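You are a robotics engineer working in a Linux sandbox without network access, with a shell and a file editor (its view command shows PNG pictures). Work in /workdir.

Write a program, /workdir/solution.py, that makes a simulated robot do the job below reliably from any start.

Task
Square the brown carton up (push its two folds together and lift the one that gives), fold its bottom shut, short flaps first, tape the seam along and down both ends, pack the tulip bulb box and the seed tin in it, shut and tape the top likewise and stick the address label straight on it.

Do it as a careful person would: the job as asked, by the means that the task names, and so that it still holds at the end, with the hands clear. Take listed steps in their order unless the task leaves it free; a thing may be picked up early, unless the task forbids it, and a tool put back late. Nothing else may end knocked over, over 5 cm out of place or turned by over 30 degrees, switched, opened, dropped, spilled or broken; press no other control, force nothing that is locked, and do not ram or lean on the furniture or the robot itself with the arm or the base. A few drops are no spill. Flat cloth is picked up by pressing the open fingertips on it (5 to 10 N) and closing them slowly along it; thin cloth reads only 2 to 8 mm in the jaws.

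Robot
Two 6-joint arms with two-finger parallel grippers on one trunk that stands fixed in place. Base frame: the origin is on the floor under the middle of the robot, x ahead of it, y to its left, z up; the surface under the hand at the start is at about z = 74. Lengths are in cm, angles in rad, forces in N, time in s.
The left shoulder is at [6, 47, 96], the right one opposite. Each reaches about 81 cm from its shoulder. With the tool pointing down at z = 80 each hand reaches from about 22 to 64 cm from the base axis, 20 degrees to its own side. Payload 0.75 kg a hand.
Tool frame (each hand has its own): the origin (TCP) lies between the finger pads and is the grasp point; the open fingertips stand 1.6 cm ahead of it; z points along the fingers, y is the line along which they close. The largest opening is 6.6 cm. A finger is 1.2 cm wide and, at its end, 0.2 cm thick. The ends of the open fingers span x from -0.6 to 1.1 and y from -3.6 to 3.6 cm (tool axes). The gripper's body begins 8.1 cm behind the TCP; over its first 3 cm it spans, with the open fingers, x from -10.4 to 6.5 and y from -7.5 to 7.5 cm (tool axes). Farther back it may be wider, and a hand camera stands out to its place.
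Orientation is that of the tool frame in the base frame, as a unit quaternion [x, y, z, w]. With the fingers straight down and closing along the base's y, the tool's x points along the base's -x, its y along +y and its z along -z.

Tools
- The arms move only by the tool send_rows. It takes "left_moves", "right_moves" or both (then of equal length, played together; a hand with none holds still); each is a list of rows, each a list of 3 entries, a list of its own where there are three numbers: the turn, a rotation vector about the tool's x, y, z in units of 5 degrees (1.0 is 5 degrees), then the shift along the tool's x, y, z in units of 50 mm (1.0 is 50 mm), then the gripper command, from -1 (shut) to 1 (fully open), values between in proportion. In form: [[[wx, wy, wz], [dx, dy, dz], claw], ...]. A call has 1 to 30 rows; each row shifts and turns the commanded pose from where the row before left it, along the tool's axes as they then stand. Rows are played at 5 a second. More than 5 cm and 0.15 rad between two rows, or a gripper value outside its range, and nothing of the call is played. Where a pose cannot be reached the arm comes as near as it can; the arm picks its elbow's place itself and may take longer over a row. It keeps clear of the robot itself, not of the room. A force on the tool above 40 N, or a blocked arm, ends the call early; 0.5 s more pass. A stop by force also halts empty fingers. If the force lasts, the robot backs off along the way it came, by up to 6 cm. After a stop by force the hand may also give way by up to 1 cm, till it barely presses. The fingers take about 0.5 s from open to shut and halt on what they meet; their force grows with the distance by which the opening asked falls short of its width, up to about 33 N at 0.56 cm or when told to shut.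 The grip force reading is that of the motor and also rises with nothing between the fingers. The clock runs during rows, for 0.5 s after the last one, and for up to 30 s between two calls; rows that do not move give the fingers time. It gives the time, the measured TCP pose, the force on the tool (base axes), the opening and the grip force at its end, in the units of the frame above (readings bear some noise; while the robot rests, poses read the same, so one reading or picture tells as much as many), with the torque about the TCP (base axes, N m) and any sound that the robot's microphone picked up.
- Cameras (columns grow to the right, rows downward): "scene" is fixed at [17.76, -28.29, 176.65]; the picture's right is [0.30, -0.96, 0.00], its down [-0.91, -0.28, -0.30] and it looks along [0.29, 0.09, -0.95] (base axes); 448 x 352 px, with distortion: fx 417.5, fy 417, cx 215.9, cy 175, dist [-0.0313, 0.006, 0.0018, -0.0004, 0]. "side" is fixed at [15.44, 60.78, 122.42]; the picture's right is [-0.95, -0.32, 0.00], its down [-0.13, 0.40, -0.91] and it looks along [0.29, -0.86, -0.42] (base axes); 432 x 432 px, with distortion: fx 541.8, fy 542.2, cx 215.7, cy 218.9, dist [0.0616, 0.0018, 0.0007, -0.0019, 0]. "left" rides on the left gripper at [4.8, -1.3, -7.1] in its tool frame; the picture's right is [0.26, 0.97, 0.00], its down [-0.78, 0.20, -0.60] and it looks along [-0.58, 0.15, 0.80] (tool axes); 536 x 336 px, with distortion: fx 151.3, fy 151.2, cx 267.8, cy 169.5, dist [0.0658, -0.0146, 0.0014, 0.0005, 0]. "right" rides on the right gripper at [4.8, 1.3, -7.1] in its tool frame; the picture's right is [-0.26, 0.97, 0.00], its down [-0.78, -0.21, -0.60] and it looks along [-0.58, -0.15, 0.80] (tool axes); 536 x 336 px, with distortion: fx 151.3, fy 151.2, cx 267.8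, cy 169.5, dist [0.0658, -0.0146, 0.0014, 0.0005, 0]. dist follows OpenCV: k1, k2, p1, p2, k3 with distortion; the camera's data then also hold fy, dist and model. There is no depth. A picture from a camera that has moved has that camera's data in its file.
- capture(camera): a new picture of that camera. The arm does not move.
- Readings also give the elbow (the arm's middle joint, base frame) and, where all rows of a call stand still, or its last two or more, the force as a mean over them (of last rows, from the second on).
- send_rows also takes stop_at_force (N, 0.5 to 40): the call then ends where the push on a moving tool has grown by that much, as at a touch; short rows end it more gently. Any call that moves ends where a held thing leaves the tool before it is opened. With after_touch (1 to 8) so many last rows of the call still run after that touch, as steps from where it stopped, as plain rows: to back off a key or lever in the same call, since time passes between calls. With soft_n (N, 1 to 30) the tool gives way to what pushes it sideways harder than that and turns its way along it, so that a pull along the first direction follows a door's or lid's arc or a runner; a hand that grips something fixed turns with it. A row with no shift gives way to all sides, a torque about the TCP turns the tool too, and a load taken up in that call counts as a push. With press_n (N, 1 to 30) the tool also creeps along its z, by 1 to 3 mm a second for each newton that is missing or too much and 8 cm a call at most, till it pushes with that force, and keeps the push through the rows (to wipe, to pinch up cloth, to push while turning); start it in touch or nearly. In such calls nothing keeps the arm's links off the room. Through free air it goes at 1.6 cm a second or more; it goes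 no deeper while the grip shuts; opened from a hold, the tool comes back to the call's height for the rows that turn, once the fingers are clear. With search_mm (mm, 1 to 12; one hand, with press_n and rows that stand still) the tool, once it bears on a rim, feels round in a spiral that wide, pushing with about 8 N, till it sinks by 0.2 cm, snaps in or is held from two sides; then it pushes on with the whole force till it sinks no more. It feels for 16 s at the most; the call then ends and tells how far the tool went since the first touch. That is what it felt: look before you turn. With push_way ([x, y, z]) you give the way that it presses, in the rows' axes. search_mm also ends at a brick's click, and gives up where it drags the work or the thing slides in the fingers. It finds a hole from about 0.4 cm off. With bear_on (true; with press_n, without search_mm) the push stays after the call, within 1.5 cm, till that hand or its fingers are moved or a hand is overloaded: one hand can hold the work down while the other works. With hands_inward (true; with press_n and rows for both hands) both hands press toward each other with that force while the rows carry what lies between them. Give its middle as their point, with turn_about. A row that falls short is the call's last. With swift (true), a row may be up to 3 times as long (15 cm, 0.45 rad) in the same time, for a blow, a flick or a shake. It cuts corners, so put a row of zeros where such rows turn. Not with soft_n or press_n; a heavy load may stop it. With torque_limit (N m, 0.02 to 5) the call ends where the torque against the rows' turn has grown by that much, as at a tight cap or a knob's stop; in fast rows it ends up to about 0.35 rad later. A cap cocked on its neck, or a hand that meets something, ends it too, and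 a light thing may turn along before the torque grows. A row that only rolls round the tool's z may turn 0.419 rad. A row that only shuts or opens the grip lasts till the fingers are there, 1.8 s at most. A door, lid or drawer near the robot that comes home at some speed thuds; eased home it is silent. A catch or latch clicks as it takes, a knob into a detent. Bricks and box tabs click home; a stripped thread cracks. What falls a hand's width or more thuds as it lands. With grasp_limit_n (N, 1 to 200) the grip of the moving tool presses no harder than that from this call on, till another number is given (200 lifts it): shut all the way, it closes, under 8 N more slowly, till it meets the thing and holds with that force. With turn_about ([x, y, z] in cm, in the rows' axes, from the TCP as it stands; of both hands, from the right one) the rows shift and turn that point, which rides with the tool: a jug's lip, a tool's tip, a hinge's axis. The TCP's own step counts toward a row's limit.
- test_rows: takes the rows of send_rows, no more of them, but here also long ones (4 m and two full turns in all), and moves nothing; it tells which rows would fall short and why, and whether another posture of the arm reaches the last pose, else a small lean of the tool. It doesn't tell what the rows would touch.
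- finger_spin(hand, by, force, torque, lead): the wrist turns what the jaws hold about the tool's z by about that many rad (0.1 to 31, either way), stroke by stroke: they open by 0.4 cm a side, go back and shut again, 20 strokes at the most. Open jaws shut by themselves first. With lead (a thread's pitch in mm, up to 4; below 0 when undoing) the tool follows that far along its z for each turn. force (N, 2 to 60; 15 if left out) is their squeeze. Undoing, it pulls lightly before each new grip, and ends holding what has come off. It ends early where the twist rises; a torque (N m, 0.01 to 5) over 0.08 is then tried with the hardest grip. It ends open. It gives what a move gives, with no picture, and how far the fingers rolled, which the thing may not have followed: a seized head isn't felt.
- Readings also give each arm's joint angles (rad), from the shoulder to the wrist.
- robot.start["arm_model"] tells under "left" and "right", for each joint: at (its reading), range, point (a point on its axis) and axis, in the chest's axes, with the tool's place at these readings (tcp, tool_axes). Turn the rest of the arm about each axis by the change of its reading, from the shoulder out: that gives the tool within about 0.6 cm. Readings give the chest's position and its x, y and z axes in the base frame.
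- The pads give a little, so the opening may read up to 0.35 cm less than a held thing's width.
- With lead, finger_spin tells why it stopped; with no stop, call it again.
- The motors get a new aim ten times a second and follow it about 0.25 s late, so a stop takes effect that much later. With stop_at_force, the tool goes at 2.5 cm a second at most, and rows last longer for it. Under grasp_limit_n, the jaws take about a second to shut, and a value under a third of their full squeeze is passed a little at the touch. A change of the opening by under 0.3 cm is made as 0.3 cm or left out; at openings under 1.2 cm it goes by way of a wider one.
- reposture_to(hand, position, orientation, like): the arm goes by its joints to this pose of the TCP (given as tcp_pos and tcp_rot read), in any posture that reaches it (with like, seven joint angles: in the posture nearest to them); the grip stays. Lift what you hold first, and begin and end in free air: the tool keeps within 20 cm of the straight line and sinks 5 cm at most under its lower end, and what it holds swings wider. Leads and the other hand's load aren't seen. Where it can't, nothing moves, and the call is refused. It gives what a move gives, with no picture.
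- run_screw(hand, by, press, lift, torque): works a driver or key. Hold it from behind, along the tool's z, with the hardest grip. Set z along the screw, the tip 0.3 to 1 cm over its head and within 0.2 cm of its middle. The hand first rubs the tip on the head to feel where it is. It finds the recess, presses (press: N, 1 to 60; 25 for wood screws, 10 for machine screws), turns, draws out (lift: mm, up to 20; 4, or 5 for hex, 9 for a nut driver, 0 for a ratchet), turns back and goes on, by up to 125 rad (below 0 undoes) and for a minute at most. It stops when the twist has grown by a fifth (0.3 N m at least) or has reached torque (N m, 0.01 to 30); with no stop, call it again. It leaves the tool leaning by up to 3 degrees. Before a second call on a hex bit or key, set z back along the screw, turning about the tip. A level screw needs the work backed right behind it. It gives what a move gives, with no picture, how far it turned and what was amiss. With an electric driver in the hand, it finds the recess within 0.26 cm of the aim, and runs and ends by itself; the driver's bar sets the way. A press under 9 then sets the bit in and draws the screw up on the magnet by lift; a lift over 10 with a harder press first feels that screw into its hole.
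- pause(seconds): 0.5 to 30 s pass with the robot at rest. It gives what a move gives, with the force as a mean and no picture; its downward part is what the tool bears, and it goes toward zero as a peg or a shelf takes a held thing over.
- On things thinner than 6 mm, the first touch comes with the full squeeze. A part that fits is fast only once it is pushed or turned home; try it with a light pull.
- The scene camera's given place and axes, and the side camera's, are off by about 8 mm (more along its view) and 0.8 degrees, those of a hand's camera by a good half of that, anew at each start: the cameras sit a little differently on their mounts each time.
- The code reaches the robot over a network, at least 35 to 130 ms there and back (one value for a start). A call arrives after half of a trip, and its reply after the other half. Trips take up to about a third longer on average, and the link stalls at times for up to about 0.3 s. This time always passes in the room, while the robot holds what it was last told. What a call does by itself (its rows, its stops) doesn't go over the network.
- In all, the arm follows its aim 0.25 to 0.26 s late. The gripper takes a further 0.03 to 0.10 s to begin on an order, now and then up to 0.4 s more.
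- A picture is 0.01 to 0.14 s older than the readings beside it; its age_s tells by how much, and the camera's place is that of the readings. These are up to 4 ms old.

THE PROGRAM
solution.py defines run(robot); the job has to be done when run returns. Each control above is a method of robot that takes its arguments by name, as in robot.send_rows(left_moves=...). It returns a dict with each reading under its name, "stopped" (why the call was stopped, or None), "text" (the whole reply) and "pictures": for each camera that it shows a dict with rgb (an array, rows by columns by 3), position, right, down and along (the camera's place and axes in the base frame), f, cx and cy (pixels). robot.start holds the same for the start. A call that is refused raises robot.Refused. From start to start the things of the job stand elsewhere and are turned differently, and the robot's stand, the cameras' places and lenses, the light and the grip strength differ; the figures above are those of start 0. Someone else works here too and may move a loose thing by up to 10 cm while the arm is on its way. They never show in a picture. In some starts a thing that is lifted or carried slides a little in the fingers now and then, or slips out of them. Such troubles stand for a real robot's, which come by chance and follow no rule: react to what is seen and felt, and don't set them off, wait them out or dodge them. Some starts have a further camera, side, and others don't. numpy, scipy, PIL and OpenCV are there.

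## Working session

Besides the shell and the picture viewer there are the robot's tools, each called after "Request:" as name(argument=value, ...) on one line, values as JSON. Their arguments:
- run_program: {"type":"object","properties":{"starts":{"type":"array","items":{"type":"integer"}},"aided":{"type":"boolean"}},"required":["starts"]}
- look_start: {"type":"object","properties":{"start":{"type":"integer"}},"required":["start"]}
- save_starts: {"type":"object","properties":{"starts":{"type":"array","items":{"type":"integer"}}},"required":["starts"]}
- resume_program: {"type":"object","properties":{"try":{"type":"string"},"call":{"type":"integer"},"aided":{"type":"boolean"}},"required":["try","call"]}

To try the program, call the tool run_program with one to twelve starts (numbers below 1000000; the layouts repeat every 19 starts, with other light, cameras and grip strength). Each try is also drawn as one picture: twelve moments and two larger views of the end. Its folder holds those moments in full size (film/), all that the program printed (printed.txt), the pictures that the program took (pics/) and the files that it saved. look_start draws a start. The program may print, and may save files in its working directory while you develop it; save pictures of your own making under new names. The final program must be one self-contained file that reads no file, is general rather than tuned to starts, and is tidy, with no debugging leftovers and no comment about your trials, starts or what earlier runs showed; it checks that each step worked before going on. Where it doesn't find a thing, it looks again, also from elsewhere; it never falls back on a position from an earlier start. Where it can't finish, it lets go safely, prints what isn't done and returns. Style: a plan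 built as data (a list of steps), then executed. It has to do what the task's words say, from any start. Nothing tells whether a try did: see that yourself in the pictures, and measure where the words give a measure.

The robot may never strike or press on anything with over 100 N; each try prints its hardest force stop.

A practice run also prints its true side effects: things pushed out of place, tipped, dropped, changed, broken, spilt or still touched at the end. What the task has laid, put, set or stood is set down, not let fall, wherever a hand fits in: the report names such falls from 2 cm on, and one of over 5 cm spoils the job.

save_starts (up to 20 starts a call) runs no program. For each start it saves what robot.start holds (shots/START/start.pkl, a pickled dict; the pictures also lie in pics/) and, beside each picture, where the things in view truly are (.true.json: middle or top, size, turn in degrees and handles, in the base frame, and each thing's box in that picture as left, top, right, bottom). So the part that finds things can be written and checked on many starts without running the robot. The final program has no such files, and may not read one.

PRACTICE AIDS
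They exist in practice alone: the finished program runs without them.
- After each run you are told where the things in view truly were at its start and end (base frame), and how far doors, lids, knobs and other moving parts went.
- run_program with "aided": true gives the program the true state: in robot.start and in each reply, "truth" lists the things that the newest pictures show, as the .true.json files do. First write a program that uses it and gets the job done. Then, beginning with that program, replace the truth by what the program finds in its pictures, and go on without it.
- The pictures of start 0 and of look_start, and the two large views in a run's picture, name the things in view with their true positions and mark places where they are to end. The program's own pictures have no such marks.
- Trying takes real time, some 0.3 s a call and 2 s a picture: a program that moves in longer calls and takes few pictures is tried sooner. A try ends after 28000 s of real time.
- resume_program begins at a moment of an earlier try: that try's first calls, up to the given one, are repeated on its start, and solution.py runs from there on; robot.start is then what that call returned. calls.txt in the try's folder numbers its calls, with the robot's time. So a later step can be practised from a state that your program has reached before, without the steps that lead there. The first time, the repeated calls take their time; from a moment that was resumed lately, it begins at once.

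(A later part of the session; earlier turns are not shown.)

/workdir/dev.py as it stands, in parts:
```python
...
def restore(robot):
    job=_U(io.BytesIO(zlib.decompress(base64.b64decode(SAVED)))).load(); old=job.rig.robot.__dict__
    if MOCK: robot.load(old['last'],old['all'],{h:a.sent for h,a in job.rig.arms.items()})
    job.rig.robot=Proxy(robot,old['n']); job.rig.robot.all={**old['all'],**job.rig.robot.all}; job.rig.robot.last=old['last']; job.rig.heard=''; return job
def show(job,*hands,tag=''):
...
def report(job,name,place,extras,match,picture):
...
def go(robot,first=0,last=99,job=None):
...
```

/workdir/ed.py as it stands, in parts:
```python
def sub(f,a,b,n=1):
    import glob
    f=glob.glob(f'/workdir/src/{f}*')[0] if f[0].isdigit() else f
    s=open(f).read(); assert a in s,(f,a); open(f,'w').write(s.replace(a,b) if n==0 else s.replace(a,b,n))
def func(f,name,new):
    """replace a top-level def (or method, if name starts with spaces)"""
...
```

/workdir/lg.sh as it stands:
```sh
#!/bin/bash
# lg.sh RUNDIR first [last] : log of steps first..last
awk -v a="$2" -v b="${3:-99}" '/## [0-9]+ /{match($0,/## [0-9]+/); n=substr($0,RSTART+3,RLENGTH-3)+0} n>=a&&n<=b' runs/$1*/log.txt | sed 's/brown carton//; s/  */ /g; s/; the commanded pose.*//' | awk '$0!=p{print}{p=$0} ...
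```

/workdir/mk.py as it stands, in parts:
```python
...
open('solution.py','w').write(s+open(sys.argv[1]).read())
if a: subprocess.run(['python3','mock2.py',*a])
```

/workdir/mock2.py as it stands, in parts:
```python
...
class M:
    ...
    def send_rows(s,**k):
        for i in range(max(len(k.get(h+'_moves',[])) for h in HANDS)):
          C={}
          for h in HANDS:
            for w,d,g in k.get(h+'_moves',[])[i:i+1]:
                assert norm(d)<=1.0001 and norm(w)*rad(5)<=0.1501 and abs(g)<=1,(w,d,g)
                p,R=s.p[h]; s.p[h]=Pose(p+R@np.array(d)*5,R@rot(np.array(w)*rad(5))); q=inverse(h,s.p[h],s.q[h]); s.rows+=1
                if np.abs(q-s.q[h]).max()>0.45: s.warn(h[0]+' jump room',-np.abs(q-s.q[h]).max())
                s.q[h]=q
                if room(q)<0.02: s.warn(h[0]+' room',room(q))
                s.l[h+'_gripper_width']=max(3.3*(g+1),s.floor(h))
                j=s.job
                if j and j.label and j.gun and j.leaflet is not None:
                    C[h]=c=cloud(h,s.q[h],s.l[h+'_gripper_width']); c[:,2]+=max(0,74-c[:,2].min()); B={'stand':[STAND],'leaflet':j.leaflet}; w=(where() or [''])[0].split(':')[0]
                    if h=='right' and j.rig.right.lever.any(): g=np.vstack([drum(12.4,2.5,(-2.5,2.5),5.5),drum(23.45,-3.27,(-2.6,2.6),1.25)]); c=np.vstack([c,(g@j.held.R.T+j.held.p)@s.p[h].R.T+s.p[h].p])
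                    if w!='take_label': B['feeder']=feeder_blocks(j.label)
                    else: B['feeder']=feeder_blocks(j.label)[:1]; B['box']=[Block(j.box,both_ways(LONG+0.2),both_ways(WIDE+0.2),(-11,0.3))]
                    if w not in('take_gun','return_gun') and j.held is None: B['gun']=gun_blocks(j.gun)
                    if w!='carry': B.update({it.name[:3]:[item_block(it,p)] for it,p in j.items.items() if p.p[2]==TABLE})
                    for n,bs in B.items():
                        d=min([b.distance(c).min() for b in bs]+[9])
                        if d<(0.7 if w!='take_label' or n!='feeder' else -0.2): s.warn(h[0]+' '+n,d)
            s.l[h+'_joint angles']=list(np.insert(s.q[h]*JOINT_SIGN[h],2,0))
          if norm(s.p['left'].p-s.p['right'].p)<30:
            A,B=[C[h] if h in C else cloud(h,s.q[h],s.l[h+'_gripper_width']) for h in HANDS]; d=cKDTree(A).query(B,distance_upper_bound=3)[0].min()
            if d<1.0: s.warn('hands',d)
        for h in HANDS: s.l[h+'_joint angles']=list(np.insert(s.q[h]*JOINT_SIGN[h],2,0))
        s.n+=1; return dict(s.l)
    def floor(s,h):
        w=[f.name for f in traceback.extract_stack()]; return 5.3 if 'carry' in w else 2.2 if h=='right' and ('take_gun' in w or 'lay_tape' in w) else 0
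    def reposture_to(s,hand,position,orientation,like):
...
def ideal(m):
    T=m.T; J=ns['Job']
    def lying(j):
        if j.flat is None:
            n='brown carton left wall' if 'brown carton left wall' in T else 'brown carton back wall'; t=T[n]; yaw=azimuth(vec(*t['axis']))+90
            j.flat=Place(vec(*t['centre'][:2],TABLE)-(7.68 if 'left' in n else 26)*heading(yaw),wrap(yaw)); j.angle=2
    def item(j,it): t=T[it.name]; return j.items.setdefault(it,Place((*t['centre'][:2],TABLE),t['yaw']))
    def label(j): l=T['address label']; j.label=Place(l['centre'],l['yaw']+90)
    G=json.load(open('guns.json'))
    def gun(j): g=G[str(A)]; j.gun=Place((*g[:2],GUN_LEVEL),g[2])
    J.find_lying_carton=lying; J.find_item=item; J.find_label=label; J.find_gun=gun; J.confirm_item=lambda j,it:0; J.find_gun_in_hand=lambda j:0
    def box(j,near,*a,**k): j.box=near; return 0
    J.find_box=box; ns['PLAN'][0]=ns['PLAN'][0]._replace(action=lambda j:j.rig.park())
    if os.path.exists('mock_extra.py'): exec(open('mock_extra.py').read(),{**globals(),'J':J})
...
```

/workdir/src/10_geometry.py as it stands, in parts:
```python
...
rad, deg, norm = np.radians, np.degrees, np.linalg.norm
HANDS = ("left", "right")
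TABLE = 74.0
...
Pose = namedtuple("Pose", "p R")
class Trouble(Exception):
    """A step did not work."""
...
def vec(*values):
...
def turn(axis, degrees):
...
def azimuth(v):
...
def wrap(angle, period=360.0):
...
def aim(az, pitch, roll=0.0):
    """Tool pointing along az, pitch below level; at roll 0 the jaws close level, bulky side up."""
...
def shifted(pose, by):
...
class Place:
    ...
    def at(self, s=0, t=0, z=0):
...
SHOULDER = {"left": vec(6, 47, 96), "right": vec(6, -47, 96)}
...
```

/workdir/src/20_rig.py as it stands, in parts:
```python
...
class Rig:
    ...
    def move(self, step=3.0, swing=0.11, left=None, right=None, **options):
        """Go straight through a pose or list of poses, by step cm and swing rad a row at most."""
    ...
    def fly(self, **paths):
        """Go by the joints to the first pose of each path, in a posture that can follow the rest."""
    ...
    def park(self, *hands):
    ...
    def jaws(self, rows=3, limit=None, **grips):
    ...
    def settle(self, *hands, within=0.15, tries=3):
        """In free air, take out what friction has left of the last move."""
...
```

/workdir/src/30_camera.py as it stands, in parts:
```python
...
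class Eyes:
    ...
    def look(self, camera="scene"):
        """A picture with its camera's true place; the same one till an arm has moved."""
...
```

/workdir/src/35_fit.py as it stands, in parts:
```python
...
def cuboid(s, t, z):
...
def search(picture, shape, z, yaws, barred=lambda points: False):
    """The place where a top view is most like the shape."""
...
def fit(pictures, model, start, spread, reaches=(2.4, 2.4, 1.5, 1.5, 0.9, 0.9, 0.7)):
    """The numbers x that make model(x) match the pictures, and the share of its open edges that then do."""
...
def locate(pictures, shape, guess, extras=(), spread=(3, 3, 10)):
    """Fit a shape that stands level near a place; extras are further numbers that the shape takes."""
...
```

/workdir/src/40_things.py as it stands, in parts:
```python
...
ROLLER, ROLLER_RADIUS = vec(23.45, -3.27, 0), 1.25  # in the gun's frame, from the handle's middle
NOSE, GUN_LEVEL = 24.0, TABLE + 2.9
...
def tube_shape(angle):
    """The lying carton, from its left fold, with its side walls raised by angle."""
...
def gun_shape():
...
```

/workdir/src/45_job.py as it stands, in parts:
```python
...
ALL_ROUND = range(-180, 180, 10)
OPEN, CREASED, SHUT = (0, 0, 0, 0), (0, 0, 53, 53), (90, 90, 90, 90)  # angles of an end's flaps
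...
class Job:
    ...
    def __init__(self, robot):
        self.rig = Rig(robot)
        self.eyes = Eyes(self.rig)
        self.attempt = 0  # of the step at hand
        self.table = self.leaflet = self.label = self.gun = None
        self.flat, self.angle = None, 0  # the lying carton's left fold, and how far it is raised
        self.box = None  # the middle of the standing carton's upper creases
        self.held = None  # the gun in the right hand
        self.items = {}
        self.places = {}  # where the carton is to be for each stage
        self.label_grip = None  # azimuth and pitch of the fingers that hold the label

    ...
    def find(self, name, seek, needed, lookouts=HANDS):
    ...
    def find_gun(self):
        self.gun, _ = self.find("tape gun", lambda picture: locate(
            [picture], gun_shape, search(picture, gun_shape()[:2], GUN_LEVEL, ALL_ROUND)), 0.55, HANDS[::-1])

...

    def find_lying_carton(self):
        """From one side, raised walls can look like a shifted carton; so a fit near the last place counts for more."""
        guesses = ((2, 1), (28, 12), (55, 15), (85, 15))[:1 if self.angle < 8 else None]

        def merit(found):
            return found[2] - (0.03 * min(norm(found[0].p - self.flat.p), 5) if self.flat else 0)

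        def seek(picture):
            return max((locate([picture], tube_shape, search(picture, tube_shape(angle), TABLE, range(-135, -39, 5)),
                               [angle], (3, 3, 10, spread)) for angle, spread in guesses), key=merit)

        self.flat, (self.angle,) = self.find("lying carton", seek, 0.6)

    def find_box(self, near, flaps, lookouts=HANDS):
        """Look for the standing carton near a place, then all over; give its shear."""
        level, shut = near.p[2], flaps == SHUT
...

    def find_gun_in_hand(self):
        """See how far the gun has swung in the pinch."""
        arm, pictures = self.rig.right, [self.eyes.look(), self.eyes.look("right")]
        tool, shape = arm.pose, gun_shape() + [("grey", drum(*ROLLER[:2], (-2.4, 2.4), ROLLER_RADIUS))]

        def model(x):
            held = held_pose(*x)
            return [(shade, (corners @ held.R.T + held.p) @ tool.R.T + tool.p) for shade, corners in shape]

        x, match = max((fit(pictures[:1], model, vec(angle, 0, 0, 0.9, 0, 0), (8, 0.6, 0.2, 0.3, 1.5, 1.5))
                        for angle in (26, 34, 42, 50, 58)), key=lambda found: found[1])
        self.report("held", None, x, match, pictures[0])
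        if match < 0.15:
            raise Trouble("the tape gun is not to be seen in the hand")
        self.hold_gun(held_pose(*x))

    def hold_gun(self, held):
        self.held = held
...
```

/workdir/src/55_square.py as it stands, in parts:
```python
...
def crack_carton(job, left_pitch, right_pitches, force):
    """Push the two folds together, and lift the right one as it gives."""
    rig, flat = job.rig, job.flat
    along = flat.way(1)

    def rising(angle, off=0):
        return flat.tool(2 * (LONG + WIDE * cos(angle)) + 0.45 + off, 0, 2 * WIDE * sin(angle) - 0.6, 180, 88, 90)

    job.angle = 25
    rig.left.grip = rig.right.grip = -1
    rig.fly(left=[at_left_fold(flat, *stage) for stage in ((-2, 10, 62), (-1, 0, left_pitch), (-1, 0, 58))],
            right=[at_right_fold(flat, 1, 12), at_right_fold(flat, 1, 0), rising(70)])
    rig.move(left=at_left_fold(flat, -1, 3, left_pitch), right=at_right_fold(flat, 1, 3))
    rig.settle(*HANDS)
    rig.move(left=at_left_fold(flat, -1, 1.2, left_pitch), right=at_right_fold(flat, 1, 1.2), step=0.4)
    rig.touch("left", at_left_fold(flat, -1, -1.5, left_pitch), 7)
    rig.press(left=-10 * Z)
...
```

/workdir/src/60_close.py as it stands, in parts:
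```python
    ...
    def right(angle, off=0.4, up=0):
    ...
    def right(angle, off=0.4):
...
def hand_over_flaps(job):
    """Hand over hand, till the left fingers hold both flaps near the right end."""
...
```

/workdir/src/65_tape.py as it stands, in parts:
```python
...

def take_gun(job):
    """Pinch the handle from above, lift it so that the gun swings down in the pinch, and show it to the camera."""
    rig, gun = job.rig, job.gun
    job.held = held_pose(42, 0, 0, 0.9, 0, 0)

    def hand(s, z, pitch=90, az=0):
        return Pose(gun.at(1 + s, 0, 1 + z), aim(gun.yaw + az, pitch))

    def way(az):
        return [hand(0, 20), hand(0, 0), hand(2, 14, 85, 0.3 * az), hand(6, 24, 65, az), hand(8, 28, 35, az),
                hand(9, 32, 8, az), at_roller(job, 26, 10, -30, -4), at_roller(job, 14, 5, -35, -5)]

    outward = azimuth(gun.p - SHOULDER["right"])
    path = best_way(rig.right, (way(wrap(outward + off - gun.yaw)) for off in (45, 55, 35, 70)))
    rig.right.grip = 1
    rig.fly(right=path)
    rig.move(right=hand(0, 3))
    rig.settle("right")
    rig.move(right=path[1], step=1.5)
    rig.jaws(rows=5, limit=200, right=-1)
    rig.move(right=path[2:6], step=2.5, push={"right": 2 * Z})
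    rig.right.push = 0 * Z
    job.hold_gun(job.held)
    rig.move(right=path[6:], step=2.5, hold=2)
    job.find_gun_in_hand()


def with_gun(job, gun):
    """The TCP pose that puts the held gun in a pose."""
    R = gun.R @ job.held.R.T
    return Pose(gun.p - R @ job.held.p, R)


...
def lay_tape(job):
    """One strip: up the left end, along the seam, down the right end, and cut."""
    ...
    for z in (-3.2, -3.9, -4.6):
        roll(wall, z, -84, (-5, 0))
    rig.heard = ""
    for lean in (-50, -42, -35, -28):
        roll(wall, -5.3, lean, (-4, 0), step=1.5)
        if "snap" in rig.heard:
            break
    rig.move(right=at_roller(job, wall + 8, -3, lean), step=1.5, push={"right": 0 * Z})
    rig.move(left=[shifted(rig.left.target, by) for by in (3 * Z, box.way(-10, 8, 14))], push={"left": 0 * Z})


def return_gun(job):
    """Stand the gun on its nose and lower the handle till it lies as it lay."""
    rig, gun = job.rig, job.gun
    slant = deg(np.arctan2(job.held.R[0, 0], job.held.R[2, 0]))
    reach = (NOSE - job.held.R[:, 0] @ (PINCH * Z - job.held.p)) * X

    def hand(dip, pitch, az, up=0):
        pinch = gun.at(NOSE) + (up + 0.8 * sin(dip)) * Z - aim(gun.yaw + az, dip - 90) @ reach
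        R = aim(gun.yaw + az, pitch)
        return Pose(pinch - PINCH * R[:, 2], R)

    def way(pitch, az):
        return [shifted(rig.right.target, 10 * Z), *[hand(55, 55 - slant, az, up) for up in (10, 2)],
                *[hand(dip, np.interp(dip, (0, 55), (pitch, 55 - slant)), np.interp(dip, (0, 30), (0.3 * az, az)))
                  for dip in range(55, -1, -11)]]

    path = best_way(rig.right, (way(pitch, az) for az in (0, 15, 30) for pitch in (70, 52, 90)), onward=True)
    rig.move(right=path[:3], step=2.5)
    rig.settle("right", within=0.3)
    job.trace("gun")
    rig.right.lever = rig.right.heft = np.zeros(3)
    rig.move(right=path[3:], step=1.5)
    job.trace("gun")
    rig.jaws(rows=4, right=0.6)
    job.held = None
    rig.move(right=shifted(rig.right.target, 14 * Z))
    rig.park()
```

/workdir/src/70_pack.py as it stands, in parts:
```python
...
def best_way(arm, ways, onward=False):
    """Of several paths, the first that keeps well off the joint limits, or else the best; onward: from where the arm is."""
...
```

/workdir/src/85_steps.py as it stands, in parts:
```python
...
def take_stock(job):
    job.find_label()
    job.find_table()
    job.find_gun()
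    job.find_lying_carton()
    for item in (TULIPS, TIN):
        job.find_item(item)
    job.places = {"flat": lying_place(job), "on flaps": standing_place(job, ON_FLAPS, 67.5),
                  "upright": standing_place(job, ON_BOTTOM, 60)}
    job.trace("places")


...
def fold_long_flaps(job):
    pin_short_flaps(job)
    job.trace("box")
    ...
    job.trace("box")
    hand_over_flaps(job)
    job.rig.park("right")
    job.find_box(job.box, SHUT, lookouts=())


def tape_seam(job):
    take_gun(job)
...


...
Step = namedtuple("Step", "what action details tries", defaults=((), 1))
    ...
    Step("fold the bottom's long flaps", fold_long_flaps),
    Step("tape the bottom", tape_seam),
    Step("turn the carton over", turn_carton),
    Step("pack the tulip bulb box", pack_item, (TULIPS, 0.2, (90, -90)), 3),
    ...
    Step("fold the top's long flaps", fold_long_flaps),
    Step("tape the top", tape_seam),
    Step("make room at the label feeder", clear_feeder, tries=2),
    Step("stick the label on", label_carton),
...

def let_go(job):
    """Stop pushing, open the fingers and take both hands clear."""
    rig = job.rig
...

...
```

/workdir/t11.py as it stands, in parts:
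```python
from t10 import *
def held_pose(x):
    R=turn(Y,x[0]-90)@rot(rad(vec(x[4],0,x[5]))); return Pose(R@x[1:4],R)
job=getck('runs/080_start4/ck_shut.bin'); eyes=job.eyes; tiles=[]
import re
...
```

```bash
cd /workdir; cat > /tmp/p.py <<'E'
import sys; sys.path.insert(0,'/workdir')
from ed import *
func('45','    find_lying_carton','''
    def find_lying_carton(self):
        """From one side, raised walls can look like a shifted carton; so a fit near what is expected counts for more."""
        angles = (2,) if self.angle < 8 else (2, 15, 23, 33, 48, 68, 87, 105)

        def merit(found):
            place, (angle,), match = found
            return match - (min(0.03 * norm(place.p - self.flat.p) + 0.003 * abs(angle - self.angle), 0.15) if self.flat else 0)

        def seek(picture):
            return max((locate([picture], tube_shape, search(picture, tube_shape(angle), TABLE, range(-135, -39, 5)),
                               [angle], (3, 3, 10, min(angle / 2, 6))) for angle in angles), key=merit)

        self.flat, (self.angle,) = self.find("lying carton", seek, 0.6)
''')
sub('55','job.angle = 25','job.angle = 22')
func('45','    find_gun_in_hand','''
    def find_gun_in_hand(self):
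        """See how far the gun has swung in the pinch, from above and from between the left fingers."""
        tool, pictures = self.rig.right.pose, [self.eyes.look(), self.eyes.look("left")]
        shape = gun_shape() + [("card", cuboid((21, 24.3), (-2.2, -2), (-2.4, 2.4)))]

        def model(x):
            held = held_pose(*x)
            return [(shade, (corners @ held.R.T + held.p) @ tool.R.T + tool.p) for shade, corners in shape]

        x, match = max((fit(pictures, model, vec(angle, *HELD[1:]), (8, 0.5, 0.2, 0.3, 1.5, 1.5))
                        for angle in range(20, 70, 8)), key=lambda found: found[1])
        self.report("held", None, x, match, pictures[0])
        if match < 0.12:
            raise Trouble("the tape gun is not to be seen in the hand")
        self.hold_gun(held_pose(*x))
''')
sub('45','''

def held_pose(''','''HELD = 45, 0, 0.2, 0.5, 0, 0  # how the gun mostly hangs in the pinch


def held_pose(''')
sub('45','''search(picture, gun_shape()[:2], GUN_LEVEL, ALL_ROUND)), 0.55, HANDS[::-1])''','''search(picture, gun_shape()[:2], GUN_LEVEL, ALL_ROUND)), 0.55, ["right"])''')
sub('45','''        self.held = None  # the gun in the right hand
''','''        self.held = None  # the gun in the right hand
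        self.holding = False  # whether the left hand holds the flaps down
''')
sub('45','''self.places = {}  # where the carton is to be for each stage''','''self.places = {}  # where the carton is to be for each stage, and where the gun belongs''')
func('65','take_gun','''
def take_gun(job):
    """Pinch the handle from above, lift it so that the gun swings down in the pinch, and show it to the cameras."""
    rig, gun, hanging = job.rig, job.gun, held_pose(*HELD)

    def hand(s, z, pitch=90, az=0):
        return Pose(gun.at(1 + s, 0, 1 + z), aim(gun.yaw + az, pitch))

    def way(az):
        return [hand(0, 20), hand(0, 0), hand(2, 14, 85, 0.3 * az), hand(6, 24, 65, az), hand(8, 28, 35, az),
                hand(9, 32, 8, az), *[with_gun(hanging, job.box, *stage) for stage in ((26, 10, -30, -4), (18, 3, -10, -6))]]

    outward = azimuth(gun.p - SHOULDER["right"])
    path = best_way(rig.right, (way(wrap(outward + off - gun.yaw)) for off in (45, 55, 35, 70)))
    rig.right.grip = 1
    rig.fly(right=path)
    rig.move(right=hand(0, 3))
    rig.settle("right")
    rig.move(right=path[1], step=1)
    rig.jaws(rows=5, limit=200, right=-1)
    if not 1.8 < rig.right.width < 2.8:
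        raise Trouble("the fingers missed the tape gun's handle")
    rig.move(right=path[2:6], step=2.5, push={"right": 2 * Z})
    rig.right.push = 0 * Z
    job.hold_gun(hanging)
    rig.move(right=path[6:], step=2.5, hold=2)
    job.find_gun_in_hand()
''')
func('65','with_gun','''
def with_gun(held, box, s, z, lean, t=0):
    """The TCP pose with the roller's middle at a point over the seam; the gun leans back by lean."""
    gun = box.R @ turn(Y, -lean) @ np.column_stack([-Z, -X, Y])
    R = gun @ held.R.T
    return Pose(box.at(s, t, z) - gun @ ROLLER - R @ held.p, R)
''')
func('65','at_roller','''
def at_roller(job, *stage):
    return with_gun(job.held, job.box, *stage)
''')
sub('65','''    rig, gun = job.rig, job.gun
    slant''','''    rig, gun = job.rig, job.places["gun"]
    slant''')
sub('65','''    rig.move(right=shifted(rig.right.target, 14 * Z))
    rig.park()''','''    rig.move(right=shifted(rig.right.target, 14 * Z))
    rig.park("right")''')
sub('65','''box.way(-10, 8, 14))], push={"left": 0 * Z})
''','''box.way(-10, 8, 14))], push={"left": 0 * Z})
    job.holding = False
    rig.park("left")
''')
sub('85','''ON_BOTTOM, 60)}''','''ON_BOTTOM, 60), "gun": job.gun}''')
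sub('85','''    hand_over_flaps(job)
''','''    hand_over_flaps(job)
    job.holding = True
''')
func('85','tape_seam','''
def fetch_gun(job):
    job.find_gun()
    take_gun(job)


def tape_seam(job):
    lay_tape(job)


def put_gun_back(job):
    return_gun(job)
    job.find_gun()
    job.find_box(job.box, SHUT)
''')
sub('85','''    Step("tape the bottom", tape_seam),
''','''    Step("take the tape gun", fetch_gun, tries=4),
    Step("tape the bottom", tape_seam),
    Step("put the tape gun back", put_gun_back),
''')
sub('85','''    Step("tape the top", tape_seam),
''','''    Step("take the tape gun again", fetch_gun, tries=4),
    Step("tape the top", tape_seam),
    Step("put the tape gun back again", put_gun_back),
''')
func('85','let_go','''
def let_go(job, hands):
    """Stop pushing, lay the gun down, open the fingers and take the hands clear."""
    rig = job.rig
    for hand in hands:
        rig.arms[hand].push = np.zeros(3)
    if job.held and rig.right.width > 1.5:
        return_gun(job)
    job.held, rig.right.lever, rig.right.heft = None, np.zeros(3), np.zeros(3)
    rig.jaws(**{hand: 1 for hand in hands})
    rig.park(*hands)
''')
sub('85','        let_go(job)\n    return False','        let_go(job, HANDS[job.holding:])\n    let_go(job, HANDS)\n    return False')
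sub('mock2.py',"or 'lay_tape' in w)","or 'lay_tape' in w or 'return_gun' in w)")
sub('dev.py',"job.rig.heard=''; return job","job.rig.heard=''; job.__dict__.setdefault('holding',False); job.places.setdefault('gun',job.gun); return job")
E
python3 /tmp/p.py; cat > e1.py <<'E'
TRACE={'box','gun','label','item'}
def run(robot):
    job=restore(robot); job.holding=True
    go(robot,10,job=job)
E
python3 mk.py e1.py 087_start0:10 | cut -c1-200
```

```text
0 calls 256 rows 1836 5s {}
087_start0 ['== 10 call 252 t 415\n']
```

Request:
resume_program(try="087_start0", call=252, aided=true)

```text
start 0: the program ran to its end; ended at 559 s after 86 calls; force stops 0; side effects: none; picture: runs/089_start0/film.png
truly, at the start (base frame, cm): brown carton middle [43.0, -22.6, 74.2], turned -95.0 degrees; tulip bulb box middle [40.0, 0.0, 77.5], turned 1.0 degrees; brown carton inside top [38.6, -22.2, 81.8], turned -95.0 degrees; seed tin middle [44.1, 11.4, 77.7], turned -57.0 degrees; address label middle [60.1, -1.1, 81.5], turned -90.0 degrees; brown carton back wall middle [41.8, -37.5, 75.1], turned to 178.0 degrees (shut 90.0, open 0.0); brown carton back bottom flap middle [32.9, -36.8, 75.1], turned to 0.0 degrees (shut 90.0, open 0.0); brown carton back top flap middle [50.7, -38.2, 75.1], turned to 0.0 degrees (shut 90.0, open 0.0); brown carton left bottom flap middle [34.8, -18.9, 74.8], turned to 0.0 degrees (shut 90.0, open 0.0); label feeder middle [62.7, -1.1, 77.7], turned -90.0 degrees; brown carton front bottom flap middle [34.2, -21.8, 74.2], turned to 0.0 degrees (shut 90.0, open 0.0); brown carton left wall middle [43.3, -19.6, 74.8], turned to 2.0 degrees (shut 90.0, open 0.0); brown carton front top flap middle [51.9, -23.3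, 74.2], turned to 0.0 degrees (shut 90.0, open 0.0); brown carton left top flap middle [51.7, -20.3, 74.8], turned to 0.0 degrees (shut 90.0, open 0.0); red tape gun middle [49.5, -60.9, 76.9], turned -7.0 degrees
truly, at the end (base frame, cm): brown carton middle [52.8, -82.7, 86.6], turned -21.0 degrees; tulip bulb box middle [48.0, 25.8, 77.5], turned 1.0 degrees; brown carton inside top [55.6, -75.6, 91.1], turned -21.0 degrees; seed tin middle [52.8, 16.6, 77.7], turned -56.0 degrees; address label middle [60.1, -1.1, 81.5], turned -90.0 degrees; brown carton left wall middle [45.9, -71.8, 86.6], turned to 87.4 degrees (shut 90.0, open 0.0); brown carton left bottom flap middle [49.4, -73.4, 91.4], turned to 88.8 degrees (shut 90.0, open 0.0); brown carton left top flap middle [45.9, -71.8, 78.2], turned to -0.0 degrees (shut 90.0, open 0.0); brown carton front bottom flap middle [53.9, -79.9, 94.0], turned to 52.6 degrees (shut 90.0, open 0.0); brown carton back bottom flap middle [57.8, -71.5, 94.0], turned to 53.1 degrees (shut 90.0, open 0.0)
truly, parts that move: brown carton back wall turns from 90 (shut) to 0 (open) degrees: 178 at the start, 45 to 178 on the way, 92.6 at the end; brown carton back bottom flap turns from 90 (shut) to 0 (open) degrees: 0 at the start, -6.7 to 90.3 on the way, 53.1 at the end; brown carton back top flap turns from 90 (shut) to 0 (open) degrees: 0 at the start, -3.8 to 1.9 on the way, 0.4 at the end; brown carton left bottom flap turns from 90 (shut) to 0 (open) degrees: 0 at the start, 0 to 93.2 on the way, 88.8 at the end; brown carton front bottom flap turns from 90 (shut) to 0 (open) degrees: 0 at the start, -0.8 to 90.4 on the way, 52.6 at the end; brown carton left wall turns from 90 (shut) to 0 (open) degrees: 2 at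 the start, 2 to 135 on the way, 87.4 at the end; brown carton front top flap turns from 90 (shut) to 0 (open) degrees: 0 at the start, -0.4 to 5.3 on the way, 1.5 at the end; brown carton left top flap turns from 90 (shut) to 0 (open) degrees: 0 at the start, 0 to 0 on the way, -0 at the end
Trouble with 'take the tape gun': stopped in row 7 (right hand): the held thing left the tool; the commanded pose is now the measured one
Trouble with 'put the tape gun back': the standing carton is not to be seen
GAVE UP at 12
```

```bash
cd /workdir; W=150 ./lg.sh 089_start0 10
```

```text
## 10 take the tape gun
 see tape gun (41.4,-61.4,-5) m=0.71 #253
 [ 259 ['stopped in row 7 (right hand): the held thing left the tool
Trouble with 'take the tape gun': stopped in row 7 (right hand): the held thing left the tool
 see tape gun (39.7,-61.3,-6) m=0.73 #263
 see held [39.6 0. 0.2 0.2 1.3 -0.8] m=0.48 #273 true 40.1 [-0.4 -0.2 -0.1] roller err [-0. -0. 0.6]
== 11 call 273 t 453
## 11 tape the bottom
 [-12.6 -0. -5.1] [-12.5 0.1 -5.2] [-5. 6. -2.] 2.18 
 [-10.1 -0. -5.1] [-6.6 1.5 -4.3] [-10. 6. -2.] 2.18 
 [-10.1 -0.9 -3.5] [-5.4 0.9 -2.7] [-4. 2. -7.] 2.22 
 [-10.1 -1.4 -1.5] [-5.2 0.6 -0.5] [-4. 1. -7.] 2.22 
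 [-11.5 -1.8 -0.3] [-8.4 -0.7 0.2] [ 3. -4. -8.] 2.18 
 [-11.5 -1.4 1.7] [-10.5 -1.1 2. ] [ 4. -6. -8.] 2.18 
 [-9.3 -0.7 1.7] [-8.3 -0.5 1.9] [-6. 7. 0.] 2.18 
 [-9. -0.4 1.4] [-9.5 -2. 0.4] [-2. 3. -3.] 2.18 
 [-6. 0.8 1.4] [-6.8 -0.9 0.3] [-5. 7. -1.] 2.18 
 [-3.1 1.3 1.4] [-5.7 -0.7 0.7] [-6. 7. 2.] 2.18 
 [-0.2 1.7 1.4] [-3.3 -0.8 0.3] [-11. 6. -0.] 2.3 
 [2.6 2. 1.4] [5.2 0.4 0.3] [-3. 1. 3.] 2.42 
 [5.5 1.8 1.4] [ 7.9 -0.3 -0.4] [-5. 2. 9.] 2.46 
 [8.4 2. 1.4] [17.1 -1.8 -4.1] [-3. -4. -7.] 2.18 
 [13.1 2. 1.4] [13.9 2.6 2.4] [-4. -4. -5.] 2.18 
 [13.3 0.4 -3.2] [13.5 1.4 -0.8] [-5. -2. 2.] 2.18 
 [12.1 -0.4 -3.2] [11.3 0.1 -0.8] [3. 2. 6.] 2.18 
 [12.1 -0.4 -3.9] [11.2 0.1 -1.1] [4. 1. 8.] 2.18 
 [12.1 -0.5 -4.6] [11.3 0.1 -1.3] [ 4. 1. 10.] 2.18 
 [12.1 -0.5 -5.3] [ 9. 0.8 -2. ] [ 5. 4. -6.] 2.18 
 [12.1 -1. -5.3] [ 8. 0.4 -1.5] [ 3. 5. -4.] 2.18 
 [12.1 -1.3 -5.3] [ 7. 0.2 -1.4] [ 2. 5. -3.] 2.18 
 [12.1 -1.4 -5.3] [ 6. 0.1 -1.5] [ 3. 5. -3.] 2.18 
== 12 call 311 t 520
## 12 put the tape gun back
 gun [51.1, -62.7, 98.7] -6.0 55 [76.7, 105.3]
 r tip [ 52.8 -62.4 98.6] err [ 0. 0.09 -0.11] [ 0.1 0.1 -0. ] F [-1. 0. -1.] w 2.18
 gun [41.2, -62.0, 76.9] -6.0 0 [74.0, 79.8]
 r tip [ 42.1 -61.4 76. ] err [ 0.83 -0.4 0.87] [-0.2 -1.3 -0.5] F [-7. 2. 10.] w 2.18
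 see tape gun (42.7,-61.9,-4) m=0.61 #322
 see standing carton (49.9,-64.0,-111) [ 0.2 90. 90. 90. 90. 0.4 -0. ] m=0.11 #322 | backB=53 frontB=53 leftB=89 leftW=87 c=[ 55.9 -75.7 86.6] yaw=-21
 see standing carton (40.5,-39.5,-59) [ 0. 90. 90. 90. 90. 0. 0.] m=0.06 #328 | backB=53 frontB=53 leftB=89 leftW=87 c=[ 55.9 -75.7 86.6] yaw=-21 ez=0
 see standing carton (41.8,-67.4,-33) [-0.1 90. 90. 90. 90. 0. 0. ] m=0.06 #332 | backB=53 frontB=53 leftB=89 leftW=87 c=[ 55.9 -75.7 86.6] yaw=-21 ez
Trouble with 'put the tape gun back': the standing carton is not to be seen
GAVE UP at 12
```

```bash
cd /workdir && wc -l src/* && ls runs | tail -8 && ls runs/089_start0 runs/089_start0/film runs/089_start0/pics
```

```text
  209 src/10_geometry.py
  239 src/20_rig.py
  253 src/30_camera.py
   91 src/35_fit.py
   96 src/40_things.py
  151 src/45_job.py
  173 src/55_square.py
  136 src/60_close.py
  122 src/65_tape.py
  149 src/70_pack.py
   72 src/75_label.py
  199 src/80_plan.py
  207 src/85_steps.py
 2097 total
084_start0
085_start0
085_start7
086_start7
087_start0
087_start7
088_start7
089_start0
runs/089_start0:
calls.txt
ck_11.bin
ck_12.bin
film
film.png
log.txt
pics
printed.txt
solution.py

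runs/089_start0/film:
00_0s.png
01_22s.png
02_61s.png
03_93s.png
04_119s.png
05_152s.png
06_212s.png
07_267s.png
08_331s.png
09_413s.png
10_503s.png
11_559s.png

runs/089_start0/pics:
293_scene.json
293_scene.png
294_scene.json
294_scene.png
304_scene.json
304_scene.png
313_scene.json
313_scene.png
314_left.json
314_left.png
358_right.json
358_right.png
361_right.json
361_right.png
366_scene.json
366_scene.png
370_left.json
370_left.png
375_right.json
375_right.png
```

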